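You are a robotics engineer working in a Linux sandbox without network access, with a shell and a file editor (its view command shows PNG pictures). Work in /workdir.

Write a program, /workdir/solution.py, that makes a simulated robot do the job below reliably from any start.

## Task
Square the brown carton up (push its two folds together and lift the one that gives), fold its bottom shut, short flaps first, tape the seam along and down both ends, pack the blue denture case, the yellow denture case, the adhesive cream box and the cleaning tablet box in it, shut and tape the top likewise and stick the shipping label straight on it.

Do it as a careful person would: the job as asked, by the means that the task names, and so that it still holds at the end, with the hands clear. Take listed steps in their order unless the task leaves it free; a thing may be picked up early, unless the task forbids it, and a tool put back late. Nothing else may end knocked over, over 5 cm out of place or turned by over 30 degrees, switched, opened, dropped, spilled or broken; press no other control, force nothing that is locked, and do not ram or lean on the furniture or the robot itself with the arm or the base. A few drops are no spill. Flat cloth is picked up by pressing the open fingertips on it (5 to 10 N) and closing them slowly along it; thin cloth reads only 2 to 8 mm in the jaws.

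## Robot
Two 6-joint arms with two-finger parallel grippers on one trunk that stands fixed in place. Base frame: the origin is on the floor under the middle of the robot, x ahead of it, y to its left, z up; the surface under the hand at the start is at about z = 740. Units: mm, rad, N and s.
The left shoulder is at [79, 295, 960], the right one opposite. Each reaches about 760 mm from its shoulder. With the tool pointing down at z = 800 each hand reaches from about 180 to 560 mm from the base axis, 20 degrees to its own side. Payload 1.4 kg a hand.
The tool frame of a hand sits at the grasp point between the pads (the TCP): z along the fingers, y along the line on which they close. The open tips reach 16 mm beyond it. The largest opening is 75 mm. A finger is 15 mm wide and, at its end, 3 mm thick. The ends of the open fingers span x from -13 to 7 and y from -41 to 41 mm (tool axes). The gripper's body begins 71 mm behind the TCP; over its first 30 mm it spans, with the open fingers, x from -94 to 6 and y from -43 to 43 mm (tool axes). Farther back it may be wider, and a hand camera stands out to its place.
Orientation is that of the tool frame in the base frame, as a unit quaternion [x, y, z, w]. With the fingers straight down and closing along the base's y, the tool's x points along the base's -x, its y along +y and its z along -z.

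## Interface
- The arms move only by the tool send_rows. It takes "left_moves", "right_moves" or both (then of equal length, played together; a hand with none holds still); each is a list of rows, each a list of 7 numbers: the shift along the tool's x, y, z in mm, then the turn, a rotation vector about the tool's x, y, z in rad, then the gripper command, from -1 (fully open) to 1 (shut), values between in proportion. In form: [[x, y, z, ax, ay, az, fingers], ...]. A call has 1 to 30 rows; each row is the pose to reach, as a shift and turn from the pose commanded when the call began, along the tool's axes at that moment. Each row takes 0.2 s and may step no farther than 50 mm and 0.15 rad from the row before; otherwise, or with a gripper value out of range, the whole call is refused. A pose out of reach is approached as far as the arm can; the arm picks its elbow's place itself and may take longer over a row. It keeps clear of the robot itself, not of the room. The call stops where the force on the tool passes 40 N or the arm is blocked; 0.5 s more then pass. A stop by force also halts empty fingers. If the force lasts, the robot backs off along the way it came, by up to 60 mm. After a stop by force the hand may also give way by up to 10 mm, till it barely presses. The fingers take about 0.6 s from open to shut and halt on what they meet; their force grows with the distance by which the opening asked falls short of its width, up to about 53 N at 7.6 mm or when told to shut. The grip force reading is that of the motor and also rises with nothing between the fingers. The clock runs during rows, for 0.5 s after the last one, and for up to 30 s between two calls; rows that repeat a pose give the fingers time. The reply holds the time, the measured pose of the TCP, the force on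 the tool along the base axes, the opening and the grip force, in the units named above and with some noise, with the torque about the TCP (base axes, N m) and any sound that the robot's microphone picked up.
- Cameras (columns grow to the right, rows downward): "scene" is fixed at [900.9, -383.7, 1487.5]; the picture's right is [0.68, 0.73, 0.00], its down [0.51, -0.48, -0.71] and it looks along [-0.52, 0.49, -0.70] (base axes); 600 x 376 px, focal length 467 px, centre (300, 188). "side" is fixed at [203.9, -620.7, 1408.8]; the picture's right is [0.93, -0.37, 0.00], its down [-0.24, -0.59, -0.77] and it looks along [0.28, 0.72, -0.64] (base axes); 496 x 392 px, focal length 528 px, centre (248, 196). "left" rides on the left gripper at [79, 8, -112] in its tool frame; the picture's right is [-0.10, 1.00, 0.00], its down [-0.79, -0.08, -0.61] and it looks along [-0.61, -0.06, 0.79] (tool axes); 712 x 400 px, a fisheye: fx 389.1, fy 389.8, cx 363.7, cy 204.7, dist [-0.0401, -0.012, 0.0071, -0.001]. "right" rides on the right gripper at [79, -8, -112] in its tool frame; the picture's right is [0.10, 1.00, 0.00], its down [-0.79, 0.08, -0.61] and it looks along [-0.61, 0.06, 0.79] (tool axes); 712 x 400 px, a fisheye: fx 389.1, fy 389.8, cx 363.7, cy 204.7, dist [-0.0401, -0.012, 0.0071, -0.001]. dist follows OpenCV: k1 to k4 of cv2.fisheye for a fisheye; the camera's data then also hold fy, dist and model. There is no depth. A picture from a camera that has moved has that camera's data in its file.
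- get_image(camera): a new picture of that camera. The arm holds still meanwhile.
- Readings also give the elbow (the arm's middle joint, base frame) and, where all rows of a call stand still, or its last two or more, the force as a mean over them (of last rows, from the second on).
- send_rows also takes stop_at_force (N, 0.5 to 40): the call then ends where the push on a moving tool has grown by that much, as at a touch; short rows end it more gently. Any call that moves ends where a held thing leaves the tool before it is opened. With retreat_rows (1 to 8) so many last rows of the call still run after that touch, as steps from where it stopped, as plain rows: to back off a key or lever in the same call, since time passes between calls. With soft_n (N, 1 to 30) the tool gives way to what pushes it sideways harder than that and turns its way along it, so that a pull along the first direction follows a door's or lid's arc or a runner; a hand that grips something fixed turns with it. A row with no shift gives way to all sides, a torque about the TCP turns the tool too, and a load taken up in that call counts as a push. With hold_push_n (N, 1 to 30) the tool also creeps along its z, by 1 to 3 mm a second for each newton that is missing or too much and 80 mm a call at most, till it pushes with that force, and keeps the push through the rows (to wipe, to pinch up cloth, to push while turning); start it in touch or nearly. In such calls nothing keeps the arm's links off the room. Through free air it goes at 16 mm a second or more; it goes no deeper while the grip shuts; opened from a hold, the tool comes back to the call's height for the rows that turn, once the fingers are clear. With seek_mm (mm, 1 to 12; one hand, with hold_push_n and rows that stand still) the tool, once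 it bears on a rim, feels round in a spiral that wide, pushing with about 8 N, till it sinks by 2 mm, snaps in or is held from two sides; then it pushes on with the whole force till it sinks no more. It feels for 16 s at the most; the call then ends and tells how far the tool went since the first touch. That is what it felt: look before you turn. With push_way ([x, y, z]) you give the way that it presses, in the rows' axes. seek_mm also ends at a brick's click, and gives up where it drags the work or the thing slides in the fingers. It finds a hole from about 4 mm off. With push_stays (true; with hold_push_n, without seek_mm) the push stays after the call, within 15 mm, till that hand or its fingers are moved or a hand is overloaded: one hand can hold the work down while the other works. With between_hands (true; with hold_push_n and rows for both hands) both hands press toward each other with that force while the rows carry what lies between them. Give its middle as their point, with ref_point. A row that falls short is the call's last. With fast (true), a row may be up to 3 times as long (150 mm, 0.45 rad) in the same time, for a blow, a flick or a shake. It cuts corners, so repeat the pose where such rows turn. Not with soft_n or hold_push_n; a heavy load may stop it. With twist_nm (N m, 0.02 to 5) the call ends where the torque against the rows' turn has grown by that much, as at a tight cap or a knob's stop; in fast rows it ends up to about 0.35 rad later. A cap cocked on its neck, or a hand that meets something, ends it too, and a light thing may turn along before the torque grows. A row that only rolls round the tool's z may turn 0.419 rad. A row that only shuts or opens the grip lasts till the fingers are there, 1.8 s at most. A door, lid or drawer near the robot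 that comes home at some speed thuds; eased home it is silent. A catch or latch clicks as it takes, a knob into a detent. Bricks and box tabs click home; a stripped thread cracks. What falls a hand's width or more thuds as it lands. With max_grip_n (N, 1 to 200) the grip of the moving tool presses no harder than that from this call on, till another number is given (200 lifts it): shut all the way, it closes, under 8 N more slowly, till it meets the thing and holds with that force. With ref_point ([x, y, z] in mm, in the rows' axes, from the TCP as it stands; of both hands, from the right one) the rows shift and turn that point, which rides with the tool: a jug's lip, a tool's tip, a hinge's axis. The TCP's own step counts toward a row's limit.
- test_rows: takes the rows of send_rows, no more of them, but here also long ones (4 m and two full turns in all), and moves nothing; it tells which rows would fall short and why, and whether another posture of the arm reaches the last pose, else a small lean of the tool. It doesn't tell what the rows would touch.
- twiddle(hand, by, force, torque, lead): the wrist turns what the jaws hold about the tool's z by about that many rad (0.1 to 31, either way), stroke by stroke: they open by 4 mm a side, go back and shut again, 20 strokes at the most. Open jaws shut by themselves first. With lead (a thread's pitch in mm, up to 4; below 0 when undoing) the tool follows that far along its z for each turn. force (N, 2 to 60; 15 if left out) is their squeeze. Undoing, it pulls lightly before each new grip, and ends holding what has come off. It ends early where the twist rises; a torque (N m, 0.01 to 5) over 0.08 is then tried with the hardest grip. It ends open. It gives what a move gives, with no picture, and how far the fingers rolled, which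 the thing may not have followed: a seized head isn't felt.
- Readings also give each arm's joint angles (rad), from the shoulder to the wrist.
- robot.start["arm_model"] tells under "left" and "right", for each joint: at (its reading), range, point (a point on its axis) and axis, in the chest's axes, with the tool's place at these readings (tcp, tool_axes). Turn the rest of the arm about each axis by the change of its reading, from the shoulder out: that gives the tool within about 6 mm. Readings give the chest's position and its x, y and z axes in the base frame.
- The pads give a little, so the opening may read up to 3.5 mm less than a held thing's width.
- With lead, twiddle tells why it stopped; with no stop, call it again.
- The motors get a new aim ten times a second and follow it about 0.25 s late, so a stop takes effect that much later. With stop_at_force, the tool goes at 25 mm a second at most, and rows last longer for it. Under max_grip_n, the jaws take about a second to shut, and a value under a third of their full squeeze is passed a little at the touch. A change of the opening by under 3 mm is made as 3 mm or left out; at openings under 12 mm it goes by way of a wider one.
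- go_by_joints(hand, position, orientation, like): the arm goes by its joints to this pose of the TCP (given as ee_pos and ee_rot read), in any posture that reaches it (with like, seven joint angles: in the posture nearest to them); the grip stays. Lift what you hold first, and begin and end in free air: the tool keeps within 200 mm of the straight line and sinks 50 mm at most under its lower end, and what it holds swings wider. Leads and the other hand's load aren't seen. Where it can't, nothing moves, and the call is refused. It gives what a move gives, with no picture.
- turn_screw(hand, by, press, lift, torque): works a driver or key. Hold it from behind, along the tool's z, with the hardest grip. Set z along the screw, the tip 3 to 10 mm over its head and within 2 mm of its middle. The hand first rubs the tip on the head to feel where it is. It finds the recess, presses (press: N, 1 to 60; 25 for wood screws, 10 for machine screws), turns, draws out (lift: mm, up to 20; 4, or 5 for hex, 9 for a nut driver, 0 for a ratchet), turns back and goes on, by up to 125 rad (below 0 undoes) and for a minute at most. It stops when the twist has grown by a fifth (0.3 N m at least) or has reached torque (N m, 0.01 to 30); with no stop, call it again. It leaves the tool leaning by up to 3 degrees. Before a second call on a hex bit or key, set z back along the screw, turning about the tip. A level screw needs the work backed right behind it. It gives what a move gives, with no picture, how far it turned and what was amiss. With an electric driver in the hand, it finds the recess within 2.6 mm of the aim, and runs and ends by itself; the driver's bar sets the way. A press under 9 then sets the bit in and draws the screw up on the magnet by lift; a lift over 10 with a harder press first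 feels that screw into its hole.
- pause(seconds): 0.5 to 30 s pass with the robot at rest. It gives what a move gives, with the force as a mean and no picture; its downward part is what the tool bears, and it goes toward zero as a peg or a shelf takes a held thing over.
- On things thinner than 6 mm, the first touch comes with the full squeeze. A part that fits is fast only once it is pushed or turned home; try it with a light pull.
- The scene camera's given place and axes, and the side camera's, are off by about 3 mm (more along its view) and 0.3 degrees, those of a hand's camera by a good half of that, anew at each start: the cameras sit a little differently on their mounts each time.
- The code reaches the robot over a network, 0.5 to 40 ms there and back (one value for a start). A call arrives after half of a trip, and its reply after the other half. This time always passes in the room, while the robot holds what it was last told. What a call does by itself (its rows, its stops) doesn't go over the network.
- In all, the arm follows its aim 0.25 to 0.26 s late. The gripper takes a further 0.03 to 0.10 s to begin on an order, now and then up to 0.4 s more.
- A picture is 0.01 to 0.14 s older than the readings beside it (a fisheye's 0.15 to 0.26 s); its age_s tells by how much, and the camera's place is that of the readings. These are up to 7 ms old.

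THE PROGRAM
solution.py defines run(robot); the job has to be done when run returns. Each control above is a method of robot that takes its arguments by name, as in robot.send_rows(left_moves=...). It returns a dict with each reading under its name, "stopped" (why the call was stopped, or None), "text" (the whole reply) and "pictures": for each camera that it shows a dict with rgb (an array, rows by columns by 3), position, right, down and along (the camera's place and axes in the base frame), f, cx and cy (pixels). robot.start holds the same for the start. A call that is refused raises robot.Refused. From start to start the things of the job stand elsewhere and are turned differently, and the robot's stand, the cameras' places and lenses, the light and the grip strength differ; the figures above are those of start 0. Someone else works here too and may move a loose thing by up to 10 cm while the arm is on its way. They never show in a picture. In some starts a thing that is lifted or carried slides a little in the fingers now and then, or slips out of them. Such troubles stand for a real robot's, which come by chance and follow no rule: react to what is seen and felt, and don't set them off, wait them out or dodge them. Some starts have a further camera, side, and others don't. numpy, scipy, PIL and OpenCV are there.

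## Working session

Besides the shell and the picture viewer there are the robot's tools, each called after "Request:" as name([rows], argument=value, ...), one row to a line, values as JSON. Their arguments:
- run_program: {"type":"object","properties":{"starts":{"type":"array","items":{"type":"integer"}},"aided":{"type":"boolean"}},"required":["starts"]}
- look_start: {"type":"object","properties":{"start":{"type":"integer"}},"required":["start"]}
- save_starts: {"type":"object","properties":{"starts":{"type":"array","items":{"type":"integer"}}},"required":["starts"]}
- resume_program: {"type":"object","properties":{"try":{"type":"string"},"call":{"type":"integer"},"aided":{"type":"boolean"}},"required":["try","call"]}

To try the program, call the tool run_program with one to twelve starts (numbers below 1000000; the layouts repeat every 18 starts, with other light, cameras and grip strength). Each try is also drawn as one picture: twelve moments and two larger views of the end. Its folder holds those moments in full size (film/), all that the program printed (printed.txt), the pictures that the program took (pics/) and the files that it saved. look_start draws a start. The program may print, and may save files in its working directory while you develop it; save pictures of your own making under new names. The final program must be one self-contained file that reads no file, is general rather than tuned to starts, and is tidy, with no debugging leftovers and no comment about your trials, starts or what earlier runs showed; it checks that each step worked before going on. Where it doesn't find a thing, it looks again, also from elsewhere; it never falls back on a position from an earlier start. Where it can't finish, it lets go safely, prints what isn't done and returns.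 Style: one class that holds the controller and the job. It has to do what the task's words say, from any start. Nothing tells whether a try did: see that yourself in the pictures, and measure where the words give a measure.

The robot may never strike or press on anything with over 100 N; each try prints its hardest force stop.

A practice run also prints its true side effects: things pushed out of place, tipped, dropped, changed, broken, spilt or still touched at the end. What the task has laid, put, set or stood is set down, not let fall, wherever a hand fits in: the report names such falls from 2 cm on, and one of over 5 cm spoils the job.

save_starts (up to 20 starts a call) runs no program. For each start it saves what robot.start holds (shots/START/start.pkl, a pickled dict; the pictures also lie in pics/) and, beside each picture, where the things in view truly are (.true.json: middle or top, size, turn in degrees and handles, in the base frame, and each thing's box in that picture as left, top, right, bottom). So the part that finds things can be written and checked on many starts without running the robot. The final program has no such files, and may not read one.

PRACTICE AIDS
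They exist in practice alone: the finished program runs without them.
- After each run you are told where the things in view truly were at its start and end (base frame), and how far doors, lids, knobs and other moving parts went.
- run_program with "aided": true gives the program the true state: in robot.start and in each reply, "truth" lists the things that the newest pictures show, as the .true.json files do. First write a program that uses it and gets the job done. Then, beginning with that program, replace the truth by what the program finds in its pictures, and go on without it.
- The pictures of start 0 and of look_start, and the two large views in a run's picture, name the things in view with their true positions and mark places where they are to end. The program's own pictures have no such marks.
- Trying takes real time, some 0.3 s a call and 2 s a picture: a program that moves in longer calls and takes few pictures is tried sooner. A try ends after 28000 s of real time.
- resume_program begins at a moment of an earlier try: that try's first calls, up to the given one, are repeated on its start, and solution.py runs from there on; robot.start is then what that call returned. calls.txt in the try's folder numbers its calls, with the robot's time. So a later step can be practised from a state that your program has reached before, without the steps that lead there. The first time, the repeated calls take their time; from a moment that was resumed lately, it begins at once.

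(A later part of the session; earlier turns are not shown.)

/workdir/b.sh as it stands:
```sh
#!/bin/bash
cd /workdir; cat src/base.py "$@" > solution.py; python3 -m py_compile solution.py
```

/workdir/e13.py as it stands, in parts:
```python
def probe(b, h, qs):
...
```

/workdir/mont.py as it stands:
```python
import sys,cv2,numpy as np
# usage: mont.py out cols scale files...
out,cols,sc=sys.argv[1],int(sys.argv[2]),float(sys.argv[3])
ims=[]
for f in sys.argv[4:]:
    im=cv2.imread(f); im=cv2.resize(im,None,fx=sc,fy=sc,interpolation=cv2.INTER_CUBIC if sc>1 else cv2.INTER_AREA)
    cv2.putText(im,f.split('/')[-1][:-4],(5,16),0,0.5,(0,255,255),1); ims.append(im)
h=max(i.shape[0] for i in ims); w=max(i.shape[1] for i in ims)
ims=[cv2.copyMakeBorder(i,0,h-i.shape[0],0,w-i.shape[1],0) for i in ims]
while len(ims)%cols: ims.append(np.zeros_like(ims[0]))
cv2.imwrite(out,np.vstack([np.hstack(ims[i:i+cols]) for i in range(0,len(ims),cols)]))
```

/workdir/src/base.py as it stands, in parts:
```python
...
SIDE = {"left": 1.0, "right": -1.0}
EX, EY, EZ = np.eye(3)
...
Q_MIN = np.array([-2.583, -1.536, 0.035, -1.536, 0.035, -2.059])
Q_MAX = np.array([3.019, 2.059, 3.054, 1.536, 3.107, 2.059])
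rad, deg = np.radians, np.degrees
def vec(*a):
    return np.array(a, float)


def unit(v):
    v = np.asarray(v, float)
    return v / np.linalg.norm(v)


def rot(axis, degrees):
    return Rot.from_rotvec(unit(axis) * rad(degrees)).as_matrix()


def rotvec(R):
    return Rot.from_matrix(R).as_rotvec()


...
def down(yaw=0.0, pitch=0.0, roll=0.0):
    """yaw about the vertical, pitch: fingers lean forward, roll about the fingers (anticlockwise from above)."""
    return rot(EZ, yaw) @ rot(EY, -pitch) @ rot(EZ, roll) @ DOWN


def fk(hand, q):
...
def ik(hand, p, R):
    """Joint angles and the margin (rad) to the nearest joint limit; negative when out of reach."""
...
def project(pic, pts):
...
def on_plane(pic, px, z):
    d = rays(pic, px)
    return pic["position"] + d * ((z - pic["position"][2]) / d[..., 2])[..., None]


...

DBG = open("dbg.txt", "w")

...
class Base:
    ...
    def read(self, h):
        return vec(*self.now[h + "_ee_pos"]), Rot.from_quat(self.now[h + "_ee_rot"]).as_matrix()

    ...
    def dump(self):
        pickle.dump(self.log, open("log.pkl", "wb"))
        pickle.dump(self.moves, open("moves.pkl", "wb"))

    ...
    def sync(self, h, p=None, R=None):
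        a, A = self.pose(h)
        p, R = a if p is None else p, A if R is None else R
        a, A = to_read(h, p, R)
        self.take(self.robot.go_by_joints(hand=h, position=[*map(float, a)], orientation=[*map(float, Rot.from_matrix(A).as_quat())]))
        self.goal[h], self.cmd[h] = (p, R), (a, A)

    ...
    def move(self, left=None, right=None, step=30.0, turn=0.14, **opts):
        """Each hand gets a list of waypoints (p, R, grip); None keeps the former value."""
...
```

```bash
cd /workdir; cat > t_body.py <<'EOF'
import pickle,re,sys,collections,numpy as np
sys.path.insert(0,'src')
from base import *
D=pickle.load(open(sys.argv[1],'rb'))
why=collections.Counter()
ok=[];bad=[]
for qs,t in D:
    m=re.search(r"\(row (\d+): ([^;]*);",t)
    if not m:
        why[t[:40]]+=1; ok+=qs; continue
    why[m.group(2)]+=1
    k=int(m.group(1))-1
    ok+=qs[:k]
    if 'body' in m.group(2): bad.append(qs[k])
print(why,len(ok),len(bad))
for q in bad[:40]:
    p,R,pts=fk('right',q)
    print(deg(q).round(),'el',pts[1].round(),'j4',pts[2].round(),'wr',pts[3].round(),'tcp',p.round())
pickle.dump((ok,bad),open('okbad.pkl','wb'))
EOF
python3 t_body.py runs/021_start5/probe.pkl; python3 mont.py v/a.png 2 1.3 runs/021_start5/film/00_0s.png runs/021_start5/film/11*.png
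```

```text
Counter({'every row is in reach': 444, "the arm would meet the robot's body": 56}) 4892 56
[ 65.  24. 119.  36. 134.  46.] el [ 113. -186. 1202.] j4 [ 195.   -6. 1045.] wr [196.  -4. 971.] tcp [271. -67. 829.]
[ 68.  37. 114.  -8.  79. -86.] el [ 127. -135. 1172.] j4 [193.  25. 989.] wr [210.  68. 931.] tcp [260. 159. 794.]
[ 67.  -4. 146.  14.  95. -25.] el [  60. -300. 1223.] j4 [ 137. -116. 1069.] wr [ 149.  -87. 1002.] tcp [193. -70. 837.]
[ 56.  15. 132.  25.  88.   7.] el [ 109. -227. 1215.] j4 [ 213.  -74. 1044.] wr [219. -66. 971.] tcp [198. -75. 800.]
[ 64.   1. 152. -15.  84. -92.] el [  71. -277. 1224.] j4 [ 143. -129. 1032.] wr [165. -85. 977.] tcp [238.   5. 850.]
[ 77.  28. 115.  32. 126. 102.] el [  92. -159. 1193.] j4 [ 134.   31. 1032.] wr [136.  36. 958.] tcp [201.  43. 799.]
[ 76.  70.  39.  67. 113.  28.] el [ 125.  -40. 1050.] j4 [ 186.  204. 1026.] wr [187. 209. 952.] tcp [224. 172. 788.]
[ 75.  30. 109.  -0. 152.  51.] el [ 100. -153. 1188.] j4 [ 154.   46. 1043.] wr [167.  93. 987.] tcp [306. 108. 886.]
[  6. -23. 151.  39.  29. -26.] el [ -22. -309. 1203.] j4 [ 207. -284. 1101.] wr [ 223. -282. 1029.] tcp [ 191. -148.  925.]
[ 76.  22. 106.  43. 103.  -7.] el [  88. -187. 1206.] j4 [ 143.   38. 1106.] wr [ 146.   51. 1033.] tcp [184.  27. 867.]
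[ 74.  15. 147. -41. 111.  78.] el [  85. -216. 1215.] j4 [ 122.  -89. 1000.] wr [140. -28. 962.] tcp [199. 102. 867.]
[ 72.  35. 101.  28.  98. -29.] el [ 111. -138. 1178.] j4 [ 176.   67. 1046.] wr [183.  87. 975.] tcp [227.  84. 809.]
[ 65.  11. 124.  42.  91. -24.] el [  91. -236. 1219.] j4 [ 183.  -40. 1089.] wr [ 185.  -37. 1015.] tcp [190. -74. 847.]
[ 76.  54.  74.  51. 115.   6.] el [ 117.  -74. 1116.] j4 [ 174.  150. 1014.] wr [174. 151. 940.] tcp [227.  96. 786.]
[ 57.  -6. 148.  26. 144.  91.] el [  55. -308. 1222.] j4 [ 163. -141. 1068.] wr [ 172. -127.  996.] tcp [ 280. -162.  866.]
[ 72.  15. 126.  55. 102. -46.] el [  87. -217. 1215.] j4 [ 149.  -24. 1064.] wr [143. -43. 993.] tcp [ 183. -131.  851.]
[ 49. -10. 151.  31.  99.  78.] el [  44. -318. 1220.] j4 [ 176. -167. 1067.] wr [ 183. -160.  994.] tcp [ 180. -139.  823.]
[ 82.  35. 113.  -6. 138. -42.] el [  84. -131. 1177.] j4 [ 109.   47. 1000.] wr [115.  92. 941.] tcp [261. 101. 851.]
[ 68.  34. 106.  39.  92.  74.] el [ 124. -143. 1178.] j4 [ 201.   43. 1026.] wr [201.  43. 952.] tcp [163.  45. 784.]
[ 91.  47. 117. -57. 162. -74.] el [  57.  -86. 1140.] j4 [ 55.  37. 919.] wr [ 54. 107. 896.] tcp [225. 117. 881.]
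[ 68.  32. 111.  42. 144.  48.] el [ 121. -152. 1184.] j4 [ 194.   28. 1022.] wr [191.  22. 949.] tcp [282. -59. 827.]
[ 83.  17. 115.  22.  98. -59.] el [  72. -202. 1212.] j4 [  98.   17. 1090.] wr [ 102.   49. 1024.] tcp [167.  89. 869.]
[ 59.  15. 142. -11.  85.  39.] el [ 106. -224. 1215.] j4 [ 183.  -96. 1011.] wr [204. -61. 950.] tcp [199.  14. 795.]
[ 87.  29. 107.   7. 129.  85.] el [  68. -154. 1192.] j4 [  79.   61. 1060.] wr [  82.  106. 1001.] tcp [156. 196. 875.]
[ 58.  14. 141. -23.  95.  29.] el [ 104. -230. 1217.] j4 [ 188.  -96. 1020.] wr [217. -49. 971.] tcp [263.  38. 830.]
[ 86.  45.  87.  55. 150.  63.] el [  74.  -93. 1146.] j4 [  88.  128. 1025.] wr [ 88. 119. 952.] tcp [209.  76. 838.]
[ 54.   8. 134.  36.  89.  -8.] el [  92. -256. 1222.] j4 [ 211.  -94. 1068.] wr [213. -91. 995.] tcp [ 196. -123.  826.]
[ 73.  34. 123. -35.  97. -43.] el [ 109. -141. 1180.] j4 [154.   6. 979.] wr [172.  66. 941.] tcp [256. 167. 829.]
[ 41. -16. 163.  -1.  86.  85.] el [  19. -336. 1213.] j4 [ 159. -215. 1042.] wr [ 190. -187.  981.] tcp [220. -87. 844.]
[ 77.  34. 110.   3. 112.  75.] el [  98. -136. 1178.] j4 [ 142.   51. 1015.] wr [151.  91. 953.] tcp [191. 167. 804.]
[ 71.  -2. 144.  11.  96. -87.] el [  63. -292. 1224.] j4 [ 128. -103. 1070.] wr [ 139.  -70. 1004.] tcp [221. -21. 861.]
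[ 77.  18. 129.   8. 146.  45.] el [  83. -203. 1212.] j4 [ 125.  -24. 1039.] wr [131.   6. 971.] tcp [254.  -2. 851.]
[ 56. -33. 168.   6.  96.  39.] el [  -9. -403. 1181.] j4 [ 111. -223. 1052.] wr [ 137. -184.  995.] tcp [ 175. -111.  843.]
[ 73.   6. 153. -45.  87. -33.] el [  74. -252. 1222.] j4 [ 114. -117. 1014.] wr [134. -52. 982.] tcp [186.  74. 878.]
[103.   3. 127. -19. 163. -52.] el [  53. -269. 1224.] j4 [   4.  -48. 1113.] wr [ -11.   20. 1087.] tcp [ 153.   62. 1056.]
[ 69.  14. 129.  50. 120.  54.] el [  91. -220. 1216.] j4 [ 161.  -40. 1054.] wr [155. -57. 982.] tcp [ 179. -135.  831.]
[ 70.  60. 113. -79. 156.  -4.] el [ 144.  -66. 1092.] j4 [174.  16. 855.] wr [199.  86. 849.] tcp [364.  93. 801.]
[ 39. -58. 141.  69. 108.  79.] el [ -98. -428. 1101.] j4 [  86. -279. 1188.] wr [ 112. -258. 1122.] tcp [ 174. -221.  965.]
[ 75.  34.  86.  53.  95. 113.] el [ 105. -139. 1179.] j4 [ 169.   95. 1110.] wr [ 172.  104. 1037.] tcp [158. 148. 871.]
[ 52. -25. 171. -32. 101.  18.] el [   4. -373. 1199.] j4 [ 118. -224. 1030.] wr [ 160. -170. 1001.] tcp [257. -74. 896.]
```

View /workdir/v/a.png

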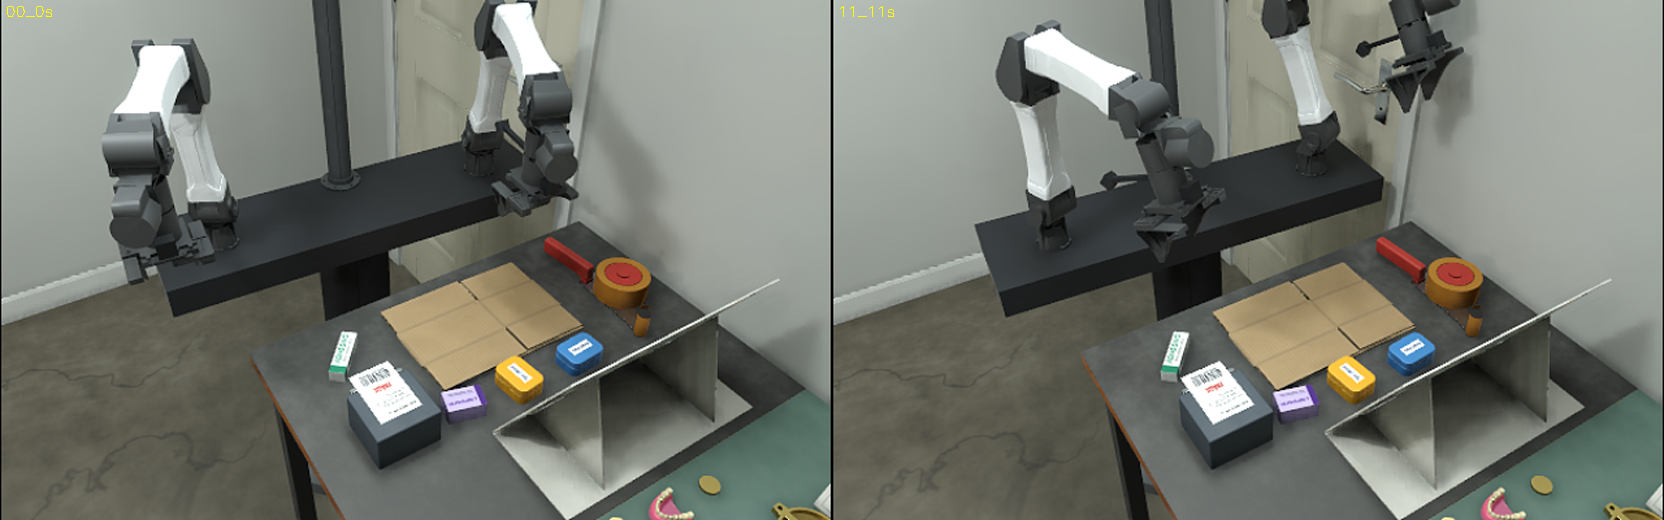

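```bash
cd /workdir; cat > t_body2.py <<'EOF'
import pickle,sys,numpy as np
sys.path.insert(0,'src')
from base import *
ok,bad=pickle.load(open('okbad.pkl','rb'))
def feats(q):
    p,R,pts=fk('right',q)
    T=lambda *a:p+R@vec(*a)
    P=dict(cam=T(86,0,-126),tcp=T(0,0,0),pl1=T(-80,35,-77),pl2=T(-80,-35,-77),pl3=T(-10,35,-77),pl4=T(-10,-35,-77),mot=T(-44,0,-115),wr=pts[3],j4=pts[2],mid=(pts[1]+pts[2])/2,el=pts[1])
    F={}
    for n,x in P.items():
        d=np.maximum(np.abs(x-vec(0,0,865))-vec(120,360,25),0)
        F[n+'_beam']=np.linalg.norm(d); F[n+'_mast']=np.hypot(x[0],x[1])
    return F
O=[feats(q) for q in ok]; B=[feats(q) for q in bad]
mins={k:min(f[k] for f in O) for k in O[0]}
print({k:round(v) for k,v in mins.items()})
for f in B:
    s=sorted((f[k]-mins[k],k) for k in f)[:2]
    print([(k,round(d)) for d,k in s],end='; ')
EOF
python3 t_body2.py
```

```text
{'cam_beam': 0, 'cam_mast': 43, 'tcp_beam': 32, 'tcp_mast': 152, 'pl1_beam': 10, 'pl1_mast': 80, 'pl2_beam': 77, 'pl2_mast': 103, 'pl3_beam': 6, 'pl3_mast': 91, 'pl4_beam': 48, 'pl4_mast': 103, 'mot_beam': 35, 'mot_mast': 88, 'wr_beam': 31, 'wr_mast': 42, 'j4_beam': 51, 'j4_mast': 53, 'mid_beam': 126, 'mid_mast': 90, 'el_beam': 158, 'el_mast': 129}
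[('cam_beam', 5), ('pl4_beam', 66)]; [('pl2_beam', -3), ('pl1_beam', 39)]; [('pl3_beam', 16), ('pl2_beam', 22)]; [('cam_beam', 28), ('pl3_beam', 49)]; [('pl2_beam', -17), ('pl1_beam', 8)]; [('pl4_beam', -18), ('cam_beam', 0)]; [('cam_beam', 0), ('el_mast', 2)]; [('cam_beam', 37), ('mid_mast', 47)]; [('cam_beam', 46), ('tcp_beam', 47)]; [('tcp_beam', 31), ('tcp_mast', 34)]; [('pl4_beam', -4), ('cam_beam', 7)]; [('pl1_beam', 32), ('pl2_beam', 33)]; [('pl2_beam', 34), ('tcp_beam', 37)]; [('el_mast', 9), ('cam_beam', 27)]; [('cam_beam', 32), ('pl4_beam', 41)]; [('pl2_beam', -29), ('pl1_beam', -1)]; [('pl4_beam', -12), ('pl2_beam', 20)]; [('pl2_beam', 4), ('mot_beam', 8)]; [('pl4_beam', -2), ('cam_beam', 17)]; [('pl2_beam', -43), ('mot_beam', -33)]; [('cam_beam', 12), ('wr_beam', 61)]; [('pl2_beam', -4), ('tcp_beam', 15)]; [('cam_beam', 0), ('pl4_beam', 38)]; [('pl4_beam', -30), ('mid_mast', -4)]; [('cam_beam', 24), ('pl4_beam', 85)]; [('pl4_beam', -13), ('el_mast', -11)]; [('pl3_beam', 44), ('tcp_beam', 45)]; [('pl2_beam', 29), ('pl1_beam', 30)]; [('pl4_beam', 11), ('pl2_beam', 34)]; [('pl4_beam', -3), ('cam_beam', 0)]; [('pl2_beam', -23), ('pl1_beam', 7)]; [('cam_beam', 0), ('pl4_beam', 32)]; [('pl4_beam', -7), ('cam_beam', 2)]; [('pl3_beam', 13), ('pl2_beam', 33)]; [('mot_mast', -32), ('wr_mast', -19)]; [('pl4_beam', 4), ('pl3_beam', 25)]; [('mid_beam', -34), ('j4_beam', 2)]; [('tcp_beam', 60), ('el_beam', 64)]; [('tcp_beam', 5), ('pl4_beam', 6)]; [('cam_beam', 11), ('pl4_beam', 65)]; [('pl2_beam', 18), ('pl1_beam', 20)]; [('el_mast', -26), ('pl2_beam', -23)]; [('tcp_beam', 48), ('pl2_beam', 57)]; [('pl1_beam', 13), ('pl2_beam', 16)]; [('cam_beam', 0), ('pl4_beam', 14)]; [('pl4_beam', -29), ('pl2_beam', 5)]; [('cam_beam', 0), ('pl4_beam', 16)]; [('wr_beam', 13), ('mot_beam',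 23)]; [('cam_beam', 53), ('mid_beam', 102)]; [('pl2_beam', -13), ('pl1_beam', 3)]; [('cam_beam', 7), ('pl4_beam', 67)]; [('cam_beam', 0), ('pl4_beam', 2)]; [('pl2_beam', -29), ('pl1_beam', 26)]; [('pl2_beam', 23), ('tcp_beam', 31)]; [('cam_beam', 42), ('el_mast', 75)]; [('el_mast', 28), ('wr_beam', 37)]; 
```

```bash
cd /workdir; cat >> t_body2.py <<'EOF'
print()
for k in ('cam_beam','pl1_beam','pl3_beam','pl4_beam','pl2_beam','wr_beam'):
    idx=np.argsort([f[k] for f in O])
    print(k,[round(O[i][k]) for i in idx[:25]])
idx=np.argsort([f['cam_beam'] for f in O])
for i in idx[:8]:
    p,R,pts=fk('right',ok[i]); print(deg(ok[i]).round(),(p+R@vec(86,0,-126)).round(),p.round())
print('bad')
for q in bad[:14]:
    p,R,pts=fk('right',q); print(deg(q).round(),'cam',(p+R@vec(86,0,-126)).round(),'anti',(p+R@vec(-174,0,-126)).round(),p.round())
EOF
python3 t_body2.py | tail -30; python3 - <<'EOF'
import pickle
D=pickle.load(open('/workdir/runs/021_start5/probe.pkl','rb'))
print([t[20:] for q,t in D if 'short' in t][:8])
EOF
```

```text
[('cam_beam', 5), ('pl4_beam', 66)]; [('pl2_beam', -3), ('pl1_beam', 39)]; [('pl3_beam', 16), ('pl2_beam', 22)]; [('cam_beam', 28), ('pl3_beam', 49)]; [('pl2_beam', -17), ('pl1_beam', 8)]; [('pl4_beam', -18), ('cam_beam', 0)]; [('cam_beam', 0), ('el_mast', 2)]; [('cam_beam', 37), ('mid_mast', 47)]; [('cam_beam', 46), ('tcp_beam', 47)]; [('tcp_beam', 31), ('tcp_mast', 34)]; [('pl4_beam', -4), ('cam_beam', 7)]; [('pl1_beam', 32), ('pl2_beam', 33)]; [('pl2_beam', 34), ('tcp_beam', 37)]; [('el_mast', 9), ('cam_beam', 27)]; [('cam_beam', 32), ('pl4_beam', 41)]; [('pl2_beam', -29), ('pl1_beam', -1)]; [('pl4_beam', -12), ('pl2_beam', 20)]; [('pl2_beam', 4), ('mot_beam', 8)]; [('pl4_beam', -2), ('cam_beam', 17)]; [('pl2_beam', -43), ('mot_beam', -33)];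 [('cam_beam', 12), ('wr_beam', 61)]; [('pl2_beam', -4), ('tcp_beam', 15)]; [('cam_beam', 0), ('pl4_beam', 38)]; [('pl4_beam', -30), ('mid_mast', -4)]; [('cam_beam', 24), ('pl4_beam', 85)]; [('pl4_beam', -13), ('el_mast', -11)]; [('pl3_beam', 44), ('tcp_beam', 45)]; [('pl2_beam', 29), ('pl1_beam', 30)]; [('pl4_beam', 11), ('pl2_beam', 34)]; [('pl4_beam', -3), ('cam_beam', 0)]; [('pl2_beam', -23), ('pl1_beam', 7)]; [('cam_beam', 0), ('pl4_beam', 32)]; [('pl4_beam', -7), ('cam_beam', 2)]; [('pl3_beam', 13), ('pl2_beam', 33)]; [('mot_mast', -32), ('wr_mast', -19)]; [('pl4_beam', 4), ('pl3_beam', 25)]; [('mid_beam', -34), ('j4_beam', 2)]; [('tcp_beam', 60), ('el_beam', 64)]; [('tcp_beam', 5), ('pl4_beam', 6)]; [('cam_beam', 11), ('pl4_beam', 65)]; [('pl2_beam', 18), ('pl1_beam', 20)]; [('el_mast', -26), ('pl2_beam', -23)]; [('tcp_beam', 48), ('pl2_beam', 57)]; [('pl1_beam', 13), ('pl2_beam', 16)]; [('cam_beam', 0), ('pl4_beam', 14)]; [('pl4_beam', -29), ('pl2_beam', 5)]; [('cam_beam', 0), ('pl4_beam', 16)]; [('wr_beam', 13), ('mot_beam', 23)]; [('cam_beam', 53), ('mid_beam', 102)]; [('pl2_beam', -13), ('pl1_beam', 3)]; [('cam_beam', 7), ('pl4_beam', 67)]; [('cam_beam', 0), ('pl4_beam', 2)]; [('pl2_beam', -29), ('pl1_beam', 26)]; [('pl2_beam', 23), ('tcp_beam', 31)]; [('cam_beam', 42), ('el_mast', 75)]; [('el_mast', 28), ('wr_beam', 37)]; 
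cam_beam [0, 0, 0, 0, 0, 0, 0, 0, 0, 1, 3, 5, 6, 7, 9, 9, 10, 15, 15, 18, 18, 19, 21, 24, 25]
pl1_beam [10, 19, 32, 40, 40, 44, 45, 48, 49, 51, 52, 54, 57, 57, 60, 61, 62, 65, 67, 72, 72, 72, 72, 73, 74]
pl3_beam [6, 13, 22, 28, 35, 37, 45, 51, 53, 53, 53, 55, 57, 57, 58, 60, 61, 64, 65, 66, 66, 67, 67, 67, 68]
pl4_beam [48, 49, 51, 58, 60, 61, 63, 64, 70, 72, 73, 73, 73, 73, 73, 75, 76, 77, 77, 77, 78, 78, 78, 81, 82]
pl2_beam [77, 77, 78, 83, 88, 89, 89, 90, 91, 91, 94, 94, 95, 95, 95, 97, 100, 103, 103, 109, 109, 110, 112, 113, 114]
wr_beam [31, 54, 62, 67, 73, 74, 77, 79, 79, 83, 84, 85, 85, 86, 87, 89, 89, 91, 94, 97, 97, 97, 102, 103, 104]
[ 72.  25. 114.  35. 122.  90.] [ 87.  69. 879.] [222.  32. 818.]
[ 82.  12. 137. -39. 122.  17.] [ 94.  26. 879.] [196. 130. 924.]
[ 69. -43. 169.  -1. 134.  43.] [  82. -144.  886.] [ 231. -118.  908.]
[ 80.  41.  88.  55. 144.  57.] [ 84.  36. 873.] [234.  57. 853.]
[ 75. -14. 160. -23. 145.  21.] [ 116. -115.  874.] [254. -66. 916.]
[ 71.  41.  88.  56. 118.  85.] [102. 104. 885.] [230.  61. 814.]
[ 75. -10. 149.   9. 155.  62.] [107. -72. 877.] [255. -84. 911.]
[ 70.   4. 137.   7. 124.  38.] [ 96. -68. 885.] [237. -17. 856.]
bad
[ 65.  24. 119.  36. 134.  46.] cam [125. -68. 875.] anti [ 320.   38. 1010.] [271. -67. 829.]
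[ 68.  37. 114.  -8.  79. -86.] cam [333.  53. 875.] anti [ 91. 134. 924.] [260. 159. 794.]
[ 67.  -4. 146.  14.  95. -25.] cam [ 167. -195.  921.] anti [ 151.   49. 1011.] [193. -70. 837.]
[ 56.  15. 132.  25.  88.   7.] cam [ 135. -156.  913.] anti [307.  36. 948.] [198. -75. 800.]
[ 64.   1. 152. -15.  84. -92.] cam [ 294. -105.  939.] anti [ 51. -14. 954.] [238.   5. 850.]
[ 77.  28. 115.  32. 126. 102.] cam [ 66.  87. 853.] anti [253. -20. 998.] [201.  43. 799.]
[ 76.  70.  39.  67. 113.  28.] cam [120. 113. 883.] anti [285. 303. 947.] [224. 172. 788.]
[ 75.  30. 109.  -0. 152.  51.] cam [157. 104. 852.] anti [ 252.   88. 1093.] [306. 108. 886.]
[  6. -23. 151.  39.  29. -26.] cam [ 124. -285.  936.] anti [ 323. -208. 1084.] [ 191. -148.  925.]
[ 76.  22. 106.  43. 103.  -7.] cam [140. -72. 975.] anti [ 173.  183. 1014.] [184.  27. 867.]
[ 74.  15. 147. -41. 111.  78.] cam [ 57.  57. 897.] anti [270. -60. 989.] [199. 102. 867.]
[ 72.  35. 101.  28.  98. -29.] cam [216. -29. 912.] anti [167. 222. 962.] [227.  84. 809.]
[ 65.  11. 124.  42.  91. -24.] cam [ 183. -165.  969.] anti [189.  95. 980.] [190. -74. 847.]
[ 76.  54.  74.  51. 115.   6.] cam [147.  25. 895.] anti [234. 270. 911.] [227.  96. 786.]
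["l short: row 7, 8, 9, 10 (row 7: the arm would meet the robot's body; short by 3.0 mm and 0.017 rad; no clear posture reaches the last pose from here)", "l short: row 10 (row 10: the arm would meet the robot's body; short by 32.0 mm and 0.157 rad; no clear posture reaches the last pose from here; it does with the tool turned by [-0.209, 0.384, 0.297] rad about the base axes)", "l short: row 8, 9, 10 (row 8: the arm would meet the robot's body; short by 29.0 mm and 0.122 rad; no clear posture reaches the last pose from here)", "l short: row 10 (row 10: the arm would meet the robot's body; short by 21.0 mm and 0.035 rad; no clear posture reaches the last pose from here)", "l short: row 8, 9, 10 (row 8: the arm would meet the robot's body; short by 17.0 mm and 0.157 rad; no clear posture reaches the last pose from here)", "l short: row 9, 10 (row 9: the arm would meet the robot's body; short by 30.0 mm and 0.122 rad; no clear posture reaches the last pose from here)", "l short: row 10 (row 10: the arm would meet the robot's body; short by 15.0 mm and 0.017 rad; no clear posture reaches the last pose from here; it does with the tool turned by [0.332, 0.384, 0.122] rad about the base axes)", "l short: row 10 (row 10: the arm would meet the robot's body; short by 22.0 mm and 0.087 rad; no clear posture reaches the last pose from here; it does with the tool turned by [-0.07, 0.192, -0.157] rad about the base axes)"]
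```

```bash
cd /workdir; cat > t_body3.py <<'EOF'
import pickle,re,sys,numpy as np
sys.path.insert(0,'src')
from base import *
D=pickle.load(open('runs/021_start5/probe.pkl','rb'))
rows=[]
for qs,t in D:
    m=re.search(r"\(row (\d+): ([^;]*);",t)
    k=int(m.group(1))-1 if m else 10
    for i,q in enumerate(qs[:k+1]):
        p,R,pts=fk('right',q); c=p+R@vec(86,0,-126)
        d=np.linalg.norm(np.maximum(np.abs(c-vec(0,0,865))-vec(120,360,25),0))
        if d<12: rows.append((d,i,k,c.round(),(R[:,2]).round(1),deg(q).round()))
for r in sorted(rows,key=lambda r:r[0]): print('BAD' if r[1]==r[2] else 'ok ',*r)
EOF
python3 t_body3.py; python3 - <<'EOF'
import sys; sys.path.insert(0,'/workdir/src')
from base import *
import pickle
st=pickle.load(open('/workdir/shots/5/start.pkl','rb'))
pic=st['pictures']['side']; im=cv2.resize(pic['rgb'][...,::-1].copy(),None,fx=2,fy=2)
print(pic['position'])
pic=st['pictures']['scene']; im=cv2.resize(pic['rgb'][...,::-1].copy(),None,fx=2,fy=2)
print(pic['position'])
for z in (840,890):
    P=project(pic,[[120,-360,z],[120,360,z],[-120,360,z],[-120,-360,z]])*2
    cv2.polylines(im,[P.astype(np.int32)],True,(0,255,0),1)
P=project(pic,[[220,-300,740],[220,500,740],[800,500,740],[800,-300,740]])*2
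cv2.polylines(im,[P.astype(np.int32)],True,(0,255,255),1)
cv2.imwrite('/workdir/v/a.png',im)
EOF
```

```text
ok  0.0 7 8 [ 87.  69. 879.] [ 0.5 -0.1 -0.8] [ 72.  25. 114.  35. 122.  90.]
BAD 0.0 8 8 [ 66.  87. 853.] [ 0.6 -0.1 -0.8] [ 77.  28. 115.  32. 126. 102.]
ok  0.0 9 10 [ 94.  26. 879.] [ 0.6  0.7 -0.3] [ 82.  12. 137. -39. 122.  17.]
BAD 0.0 8 8 [ 97. -73. 867.] [ 0.2  0.5 -0.8] [ 59.  15. 142. -11.  85.  39.]
ok  0.0 8 9 [ 84.  36. 873.] [ 0.8 -0.2 -0.6] [ 80.  41.  88.  55. 144.  57.]
ok  0.0 7 8 [ 91. 106. 885.] [ 0.5  0.4 -0.8] [ 72.  30. 109.   9. 109.  66.]
BAD 0.0 8 8 [ 56. 131. 864.] [ 0.5  0.4 -0.8] [ 77.  34. 110.   3. 112.  75.]
BAD 0.0 6 6 [105. -33. 843.] [ 0.9  0.  -0.5] [ 77.  18. 129.   8. 146.  45.]
ok  0.0 9 10 [ 116. -115.  874.] [ 0.9  0.3 -0.3] [ 75. -14. 160. -23. 145.  21.]
ok  0.0 7 8 [ 96. -68. 885.] [ 0.7  0.2 -0.7] [ 70.   4. 137.   7. 124.  38.]
BAD 0.0 8 8 [ 75. -64. 864.] [ 0.7  0.2 -0.7] [ 75.   5. 142.   1. 129.  43.]
ok  0.0 7 8 [107. -72. 877.] [ 0.9 -0.  -0.4] [ 75. -10. 149.   9. 155.  62.]
BAD 0.0 8 8 [ 99. -68. 862.] [ 1.   0.  -0.2] [ 81. -11. 155.   3. 163.  70.]
ok  0.0 9 10 [  82. -144.  886.] [ 0.9  0.3 -0.4] [ 69. -43. 169.  -1. 134.  43.]
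ok  0.0 8 9 [102. 104. 885.] [ 0.4 -0.2 -0.9] [ 71.  41.  88.  56. 118.  85.]
BAD 0.0 9 9 [ 79. 124. 852.] [ 0.5 -0.2 -0.8] [ 75.  45.  87.  56. 122.  94.]
BAD 0.12228089358040961 9 9 [ 59.  47. 840.] [ 0.9 -0.1 -0.5] [ 86.  45.  87.  55. 150.  63.]
BAD 0.39508554275218444 9 9 [120. 113. 883.] [ 0.4 -0.  -0.9] [ 76.  70.  39.  67. 113.  28.]
ok  1.0621982311929798 7 8 [121. -75. 883.] [ 0.2  0.5 -0.8] [ 56.  14. 138.  -3.  85.  35.]
BAD 1.9985528602843488 9 9 [  48. -180.  892.] [ 0.4  0.5 -0.8] [ 56. -33. 168.   6.  96.  39.]
ok  2.914568613681097 8 10 [123.  15. 890.] [ 0.7  0.7 -0.4] [ 77.  10. 133. -29. 119.  15.]
BAD 4.845299141816611 6 6 [125. -68. 875.] [ 0.6 -0.3 -0.7] [ 65.  24. 119.  36. 134.  46.]
ok  5.369306803066252 8 9 [ 84.  51. 895.] [ 0.6  0.6 -0.5] [ 69.  13. 143. -31. 109.  70.]
BAD 6.103292172709985 9 9 [ 43. 108. 896.] [ 0.5  0.1 -0.9] [ 78.  27. 110.  29. 116.  93.]
ok  6.198518565820791 9 10 [ 100. -195.  896.] [ 0.5  0.1 -0.9] [ 31. -25. 163.  13. 100.  37.]
ok  6.552798098698645 6 8 [117. -79. 897.] [ 0.9 -0.  -0.5] [ 69.  -8. 142.  15. 147.  54.]
BAD 6.702963811663835 9 9 [ 57.  57. 897.] [ 0.6  0.7 -0.5] [ 74.  15. 147. -41. 111.  78.]
BAD 7.256018570869628 6 6 [ 127. -103.  855.] [ 0.7  0.1 -0.7] [ 61.   9. 142.   1. 125.  34.]
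ok  8.686160056800958 5 6 [129. -44. 876.] [ 0.8  0.  -0.6] [ 70.  15. 125.  15. 138.  38.]
ok  9.470212839824853 7 9 [111.  38. 899.] [ 0.6  0.6 -0.6] [ 65.  12. 138. -22. 107.  62.]
ok  10.046533083327944 8 10 [ 130. -115.  889.] [ 0.9  0.2 -0.4] [ 70. -13. 154. -15. 139.  19.]
BAD 10.805832580318224 9 9 [ 131. -156.  869.] [ 0.7  0.6 -0.4] [ 52. -25. 171. -32. 101.  18.]
[  41.   -86.9 1778.9]
[1262.1 -468.3 1721.8]
```

View /workdir/v/a.png

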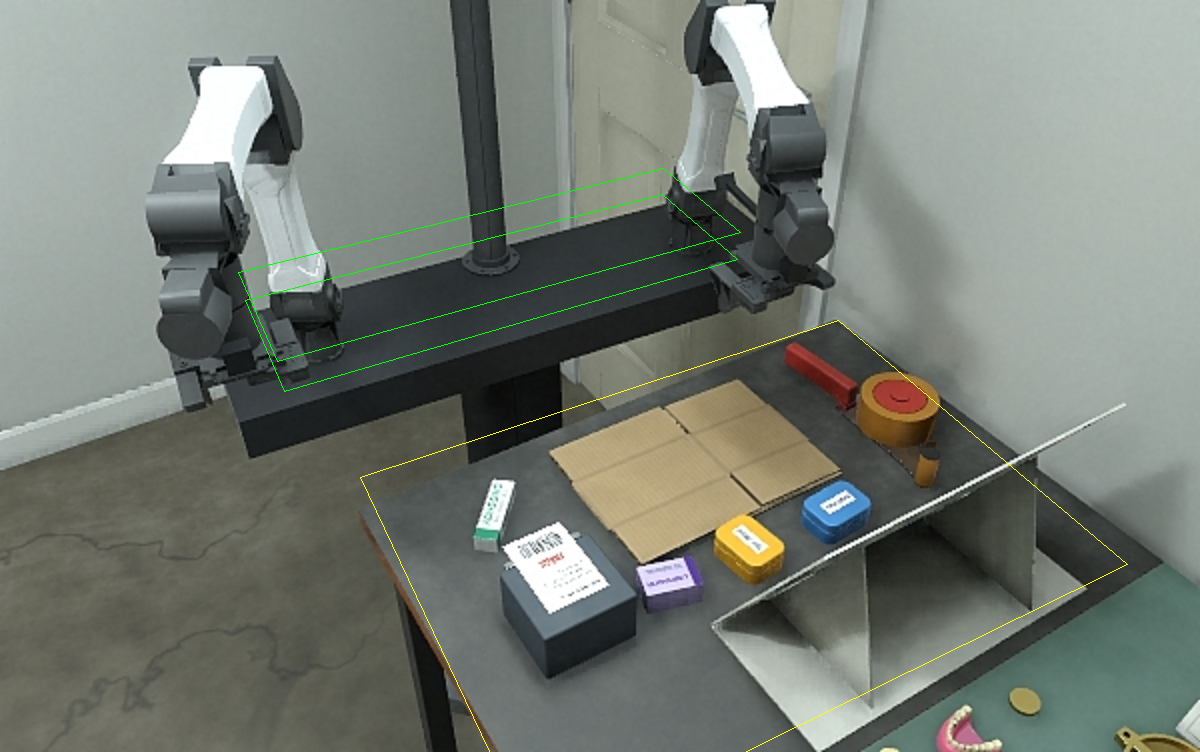

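```bash
cd /workdir; python3 - <<'EOF'
import sys; sys.path.insert(0,'/workdir/src')
from base import *
import pickle
st=pickle.load(open('/workdir/shots/5/start.pkl','rb'))
pic=st['pictures']['scene']
for z in (780,800,820,840,860):
    print(z,'foot',on_plane(pic,np.array([322,349])/2,z).round(),on_plane(pic,np.array([692,245])/2,z).round(),'mast',on_plane(pic,np.array([491,262])/2,z).round(),'corner',on_plane(pic,np.array([243,424])/2,z).round(),on_plane(pic,np.array([712,285])/2,z).round(),'low',on_plane(pic,np.array([250,457])/2,z-50).round())
for px in ((360,515),(838,322),(490,745),(1160,562)): print(on_plane(pic,np.array(px)/2,740).round())
EOF
```

```text
780 foot [ -32. -278.  780.] [-34. 372. 780.] mast [-142.   41.  780.] corner [  87. -421.  780.] [ 87. 337. 780.] low [  99. -424.  730.]
800 foot [  -5. -282.  800.] [ -7. 354. 800.] mast [-112.   30.  800.] corner [ 112. -422.  800.] [112. 320. 800.] low [ 123. -425.  750.]
820 foot [  23. -286.  820.] [ 21. 336. 820.] mast [-82.  19. 820.] corner [ 137. -423.  820.] [137. 303. 820.] low [ 146. -426.  770.]
840 foot [  50. -290.  840.] [ 48. 318. 840.] mast [-52.   9. 840.] corner [ 162. -424.  840.] [162. 285. 840.] low [ 170. -427.  790.]
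860 foot [  78. -294.  860.] [ 76. 300. 860.] mast [-23.  -2. 860.] corner [ 187. -425.  860.] [187. 268. 860.] low [ 193. -428.  810.]
[ 287. -321.  740.]
[223. 496. 740.]
[ 671. -297.  740.]
[816. 539. 740.]
```

```bash
cd /workdir; sed -i 's/vec(0,0,865))-vec(120,360,25)/vec(0,0,825))-vec(175,425,25)/' t_body2.py; python3 t_body2.py | head -9 | cut -c1-2600
```

```text
{'cam_beam': 0, 'cam_mast': 43, 'tcp_beam': 13, 'tcp_mast': 152, 'pl1_beam': 17, 'pl1_mast': 80, 'pl2_beam': 43, 'pl2_mast': 103, 'pl3_beam': 21, 'pl3_mast': 91, 'pl4_beam': 34, 'pl4_mast': 103, 'mot_beam': 43, 'mot_mast': 88, 'wr_beam': 24, 'wr_mast': 42, 'j4_beam': 39, 'j4_mast': 53, 'mid_beam': 139, 'mid_mast': 90, 'el_beam': 194, 'el_mast': 129}
[('cam_beam', 25), ('pl3_beam', 33)]; [('pl1_beam', -17), ('pl2_beam', 0)]; [('tcp_beam', 5), ('pl3_beam', 30)]; [('pl3_beam', 9), ('tcp_beam', 10)]; [('pl1_beam', 21), ('pl3_beam', 25)]; [('pl4_beam', -24), ('cam_beam', 3)]; [('pl3_beam', -19), ('el_mast', 2)]; [('cam_beam', 2), ('mid_mast', 47)]; [('tcp_beam', 64), ('pl4_beam', 70)]; [('tcp_beam', 6), ('tcp_mast', 34)]; [('pl4_beam', -5), ('tcp_beam', 17)]; [('pl3_beam', 5), ('pl1_beam', 21)]; [('tcp_beam', 2), ('pl2_beam', 49)]; [('pl3_beam', -21), ('pl1_beam', 0)]; [('cam_beam', 21), ('pl4_beam', 34)]; [('tcp_beam', -4), ('pl2_beam', 2)]; [('tcp_beam', -8), ('pl4_beam', 13)]; [('pl3_beam', -8), ('pl1_beam', -1)]; [('pl4_beam', -23), ('pl3_beam', -10)]; [('mid_mast', -29), ('el_mast', -26)]; [('cam_beam', 5), ('pl3_beam', 34)]; [('tcp_beam', 7), ('pl1_mast', 28)]; [('pl4_beam', -3), ('pl3_beam', 7)]; [('mid_mast', -4), ('tcp_beam', 12)]; [('cam_beam', 6), ('pl3_beam', 43)]; [('el_mast', -11), ('mid_mast', -8)]; [('tcp_beam', 8), ('pl3_beam', 33)]; [('pl3_beam', 0), ('mot_beam', 23)]; [('pl4_beam', 3), ('pl2_beam',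 23)]; [('pl4_beam', -32), ('tcp_beam', 3)]; [('tcp_beam', 34), ('pl2_mast', 38)]; [('cam_beam', 0), ('pl3_beam', 20)]; [('tcp_beam', -13), ('pl4_beam', 12)]; [('tcp_beam', 17), ('cam_beam', 27)]; [('mot_mast', -32), ('wr_mast', -19)]; [('tcp_beam', -9), ('pl3_beam', 11)]; [('j4_beam', -34), ('mid_beam', -16)]; [('el_beam', 57), ('tcp_beam', 103)]; [('tcp_beam', 8), ('el_mast', 45)]; [('cam_beam', 19), ('pl4_beam', 59)]; [('tcp_beam', 7), ('el_mast', 23)]; [('el_mast', -26), ('pl1_beam', 9)]; [('tcp_beam', 19), ('pl3_beam', 49)]; [('tcp_beam', 26), ('pl1_beam', 36)]; [('cam_beam', 14), ('pl4_beam', 20)]; [('tcp_beam', -13), ('pl4_beam', 0)]; [('cam_beam', 12), ('pl4_beam', 48)]; [('pl3_beam', -11), ('mot_beam', 12)]; [('cam_beam', 15), ('pl3_beam', 72)]; [('pl3_beam', 25), ('tcp_beam', 33)]; [('cam_beam', 5), ('pl3_beam', 30)]; [('pl4_beam', -20), ('pl3_beam', -2)]; [('pl2_beam', -3), ('pl1_beam', 1)]; [('tcp_beam', 20), ('tcp_mast', 59)]; [('cam_beam', 20), ('pl4_beam', 46)]; [('cam_beam', 0), ('el_mast', 28)]; 
cam_beam [0, 2, 11, 12, 13, 15, 19, 22, 23, 24, 25, 26, 26, 26, 27, 27, 29, 29, 29, 31, 32, 33, 33, 33, 33]
pl1_beam [17, 21, 23, 30, 32, 40, 43, 43, 45, 45, 47, 50, 50, 51, 53, 55, 55, 57, 58, 59, 59, 59, 61, 61, 68]
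pl3_beam [21, 24, 29, 32, 33, 34, 36, 37, 41, 41, 42, 46, 47, 49, 49, 49, 49, 50, 50, 51, 51, 53, 53, 54, 56]
pl4_beam [34, 38, 39, 42, 43, 47, 54, 54, 56, 58, 58, 58, 59, 62, 63, 65, 65, 65, 66, 66, 66, 67, 67, 68, 70]
pl2_beam [43, 65, 68, 69, 71, 75, 81, 82, 83, 83, 86, 86, 92, 92, 95, 95, 99, 99, 99, 100, 100, 100, 102, 102, 102]
wr_beam [24, 50, 50, 63, 63, 71, 72, 73, 75, 76, 79, 83, 84, 88, 88, 91, 92, 92, 94, 95, 97, 97, 100, 100, 103]
[ 64.  50. 119.  19. 167.   7.] [ 173. -148.  822.] [ 322. -129.  793.]
```

```bash
cd /workdir
cat > src/geo.py <<'EOF'


def turns(axis, angles):
    return Rot.from_rotvec(np.multiply.outer(angles, axis)).as_matrix()


def chain(hand, q):
    """For rows of joint angles: the tool's place and axes, the axes behind joint 4, and shoulder, elbow, joint 4 and wrist."""
    s = SIDE[hand]
    B = turns(EZ, -s * q[:, 0])
    pts = [vec(60, 300 * s, 960) + B @ vec(20, 0, 0)]
    for angle, link in zip(np.cumsum(q[:, 1:4], 1).T, (vec(0, 0, 264), vec(-60, 0, 245), vec(0, 0, 74))):
        A = B @ turns(EY, angle)
        pts.append(pts[-1] + A @ link)
    R = A @ turns(EX, -s * (q[:, 4] - np.pi / 2)) @ turns(EZ, -s * q[:, 5])
    return pts[-1] + R @ vec(44, 0, 166.3), R, A, pts


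def solve(hand, p, R):
    """For rows of poses: the joint angles, and the margin (rad) to the nearest limit, negative when out of reach."""
    s = SIDE[hand]
    w = p - R @ vec(44, 0, 166.3) - vec(60, 300 * s, 960)
    a = np.arctan2(w[:, 1], w[:, 0])
    M = turns(EZ, -a) @ R
    phi = (np.arctan2(M[:, 0, 2], M[:, 2, 2]) + 0.5) % (2 * np.pi) - 0.5
    b = np.arcsin(np.clip(-M[:, 1, 2], -1, 1))
    N = turns(EX, -b) @ turns(EY, -phi) @ M
    r, h = np.hypot(w[:, 0], w[:, 1]) - 20 - 74 * np.sin(phi), w[:, 2] - 74 * np.cos(phi)
    fore, d = np.hypot(245, 60), np.hypot(r, h)
    e = np.arccos(np.clip((d * d - 264 ** 2 - fore ** 2) / (2 * 264 * fore), -1, 1))
    q2 = np.arctan2(r, h) - np.arctan2(fore * np.sin(e), 264 + fore * np.cos(e))
    q3 = e + np.arctan2(60, 245)
    q = np.column_stack([-s * a, q2, q3, phi - q2 - q3, np.pi / 2 - s * b, -s * np.arctan2(N[:, 1, 0], N[:, 0, 0])])
    return q, np.minimum(np.minimum(q - Q_MIN, Q_MAX - q).min(1), (264 + fore - d) / 100)


FINGER = np.array([(-3, 1.5, 14, 2), (5, 1.5, 14, 2), (-10, 3, 4, 3), (4, 3, 4, 3), (-19, 4, -6, 4), (3, 4, -6, 4), (-27, 6, -18, 6), (1, 6, -18, 6),
                   (-35, 8, -30, 8), (-1, 8, -30, 8), (-43, 14, -50, 14), (-7, 14, -50, 14), (-84, 14, -63, 12)], float)
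PALM = np.array([(x, y, -77, 12) for x in (-83, -44, -5) for y in (-32, 0, 32)] + [(-44, 0, -115, 30), (-44, 0, -150, 30), (-44, 0, -180, 32),
                (5, 0, -128, 9), (35, 0, -128, 9), (58, 0, -128, 9), (86, 0, -126, 21)], float)
TIPS = 8


def balls(hand, p, R, opening):
    """Spheres that cover the arm at rows of poses, the fingertips first; and the margin to the joint limits."""
    q, margin = solve(hand, p, R)
    fingers = np.stack([FINGER + (0, opening / 2, 0, 0), (FINGER + (0, opening / 2, 0, 0)) * (1, -1, 1, 1)], 1).reshape(-1, 4)
    tool = np.vstack([fingers, PALM])
    _, _, A, (shoulder, elbow, j4, wrist) = chain(hand, q)
    rest = [(wrist - 62 * A[:, :, 0], 42), ((wrist + j4) / 2 - 45 * A[:, :, 0], 30), (j4, 45)]
    rest += [(j4 + (elbow - j4) * k, 42) for k in (0.25, 0.5, 0.75, 1)] + [(shoulder + (elbow - shoulder) * k, 38) for k in (0.5, 0.75)]
    centres = np.concatenate([p[:, None] + tool[:, :3] @ R.transpose(0, 2, 1), np.stack([c for c, r in rest], 1)], 1)
    return centres, np.r_[tool[:, 3], [r for c, r in rest]], margin


def box_gap(centres, radii, box):
    middle, axes, half = box
    d = np.abs((centres - middle) @ axes) - half
    return np.linalg.norm(np.maximum(d, 0), axis=-1) + np.minimum(d.max(-1), 0) - radii


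def ball_gap(a, ra, b, rb):
    d = (a * a).sum(-1)[:, :, None] + (b * b).sum(-1)[:, None] - 2 * a @ b.transpose(0, 2, 1)
    return np.sqrt(np.maximum(d, 0)) - ra[:, None] - rb


BODY = [(vec(0, 0, 825), np.eye(3), vec(180, 430, 27)), (vec(0, 0, 1200), np.eye(3), vec(30, 30, 400))]


def search(score, low, high, rounds=6, size=80, seed=0):
    """The parameters within the bounds that score highest."""
    rng = np.random.default_rng(seed)
    low, high = np.array(low, float), np.array(high, float)
    X = rng.uniform(low, high, (3 * size, len(low)))
    S = np.array([score(x) for x in X])
    for _ in range(rounds):
        top = np.argsort(-S)[:size // 6]
        X, S = X[top], S[top]
        spread = 0.6 * X.std(0) + 0.01 * (high - low)
        new = np.clip(X[rng.integers(len(X), size=size) ** 2 // len(X)] + spread * rng.normal(size=(size, len(low))), low, high)
        X, S = np.vstack([X, new]), np.r_[S, [score(x) for x in new]]
    return X[S.argmax()], S.max()
EOF
cat > e13.py <<'EOF'
import re

def run(robot):
    b = Base(robot)
    rng = np.random.default_rng(0)
    out = []
    b.sync("right", vec(350, -300, 1050), down(0, 20))
    for Lp, LR, g in ((vec(380, 100, 900), down(-20, 10), -1), (vec(380, 80, 920), rot(EX, -40) @ down(-10, 20), 1), (vec(380, 80, 920), down(-80, 40), -1), (vec(380, 80, 920), down(-30, 10, 100), 1)):
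        b.sync("left", Lp, LR); b.move(left=[(None, None, g)] * 3, right=[(None, None, g)] * 3)
        L = b.read("left")
        p0, R0 = b.cmd["right"]
        n = 0
        while n < 60:
            R = down(rng.uniform(-10, 110), rng.uniform(-10, 70), rng.uniform(-110, 110))
            a = vec(rng.uniform(300, 450), -220, rng.uniform(860, 1000)); e = vec(rng.uniform(330, 430), 130, rng.uniform(880, 960))
            if min(ik("right", x, R)[1] for x in (a, e)) < 0.05:
                continue
            n += 1
            rows = [[*map(float, R0.T @ (a + (e - a) * k / 29 - p0)), *map(float, rotvec(R0.T @ R)), float(g)] for k in range(30)]
            t = robot.test_rows(right_moves=rows)["text"]
            out.append((L, b.cmd["left"], g, a, e, R, t))
    pickle.dump(out, open("probe.pkl", "wb"))
EOF
./b.sh src/geo.py e13.py
cat > t_arm.py <<'EOF'
import sys,glob,re
exec(open('src/base.py').read().replace('open("dbg.txt", "w")','sys.stdout')); exec(open('src/geo.py').read())
D=pickle.load(open(sorted(glob.glob('runs/*/probe.pkl'))[-1],'rb'))
names=['f%d'%(i//2) for i in range(26)]+['pl']*9+['mot']*3+['boom']*3+['cam','j5','j45','j4']+['fore']*4+['up']*2
res=[]
for L,Lc,g,a,e,R,t in D:
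    m=re.search(r"\(row (\d+): ([^;]*); short by ([\d.]+)",t)
    if not m or 'other' not in m.group(2): print(t[:150]); continue
    k=int(m.group(1))-1
    if k==0: continue
    p=a+(e-a)*k/29-unit(e-a)*float(m.group(3))
    w=75 if g<0 else 0
    A,ra,_=balls('left',L[0][None],L[1][None],w); B,rb,_=balls('right',p[None],R[None],w)
    G=ball_gap(A,ra,B,rb)[0]; i,j=np.unravel_index(G.argmin(),G.shape)
    res.append((round(G.min()),names[i],names[j],g))
print(sorted(res))
EOF
```

```text
(no output)
```

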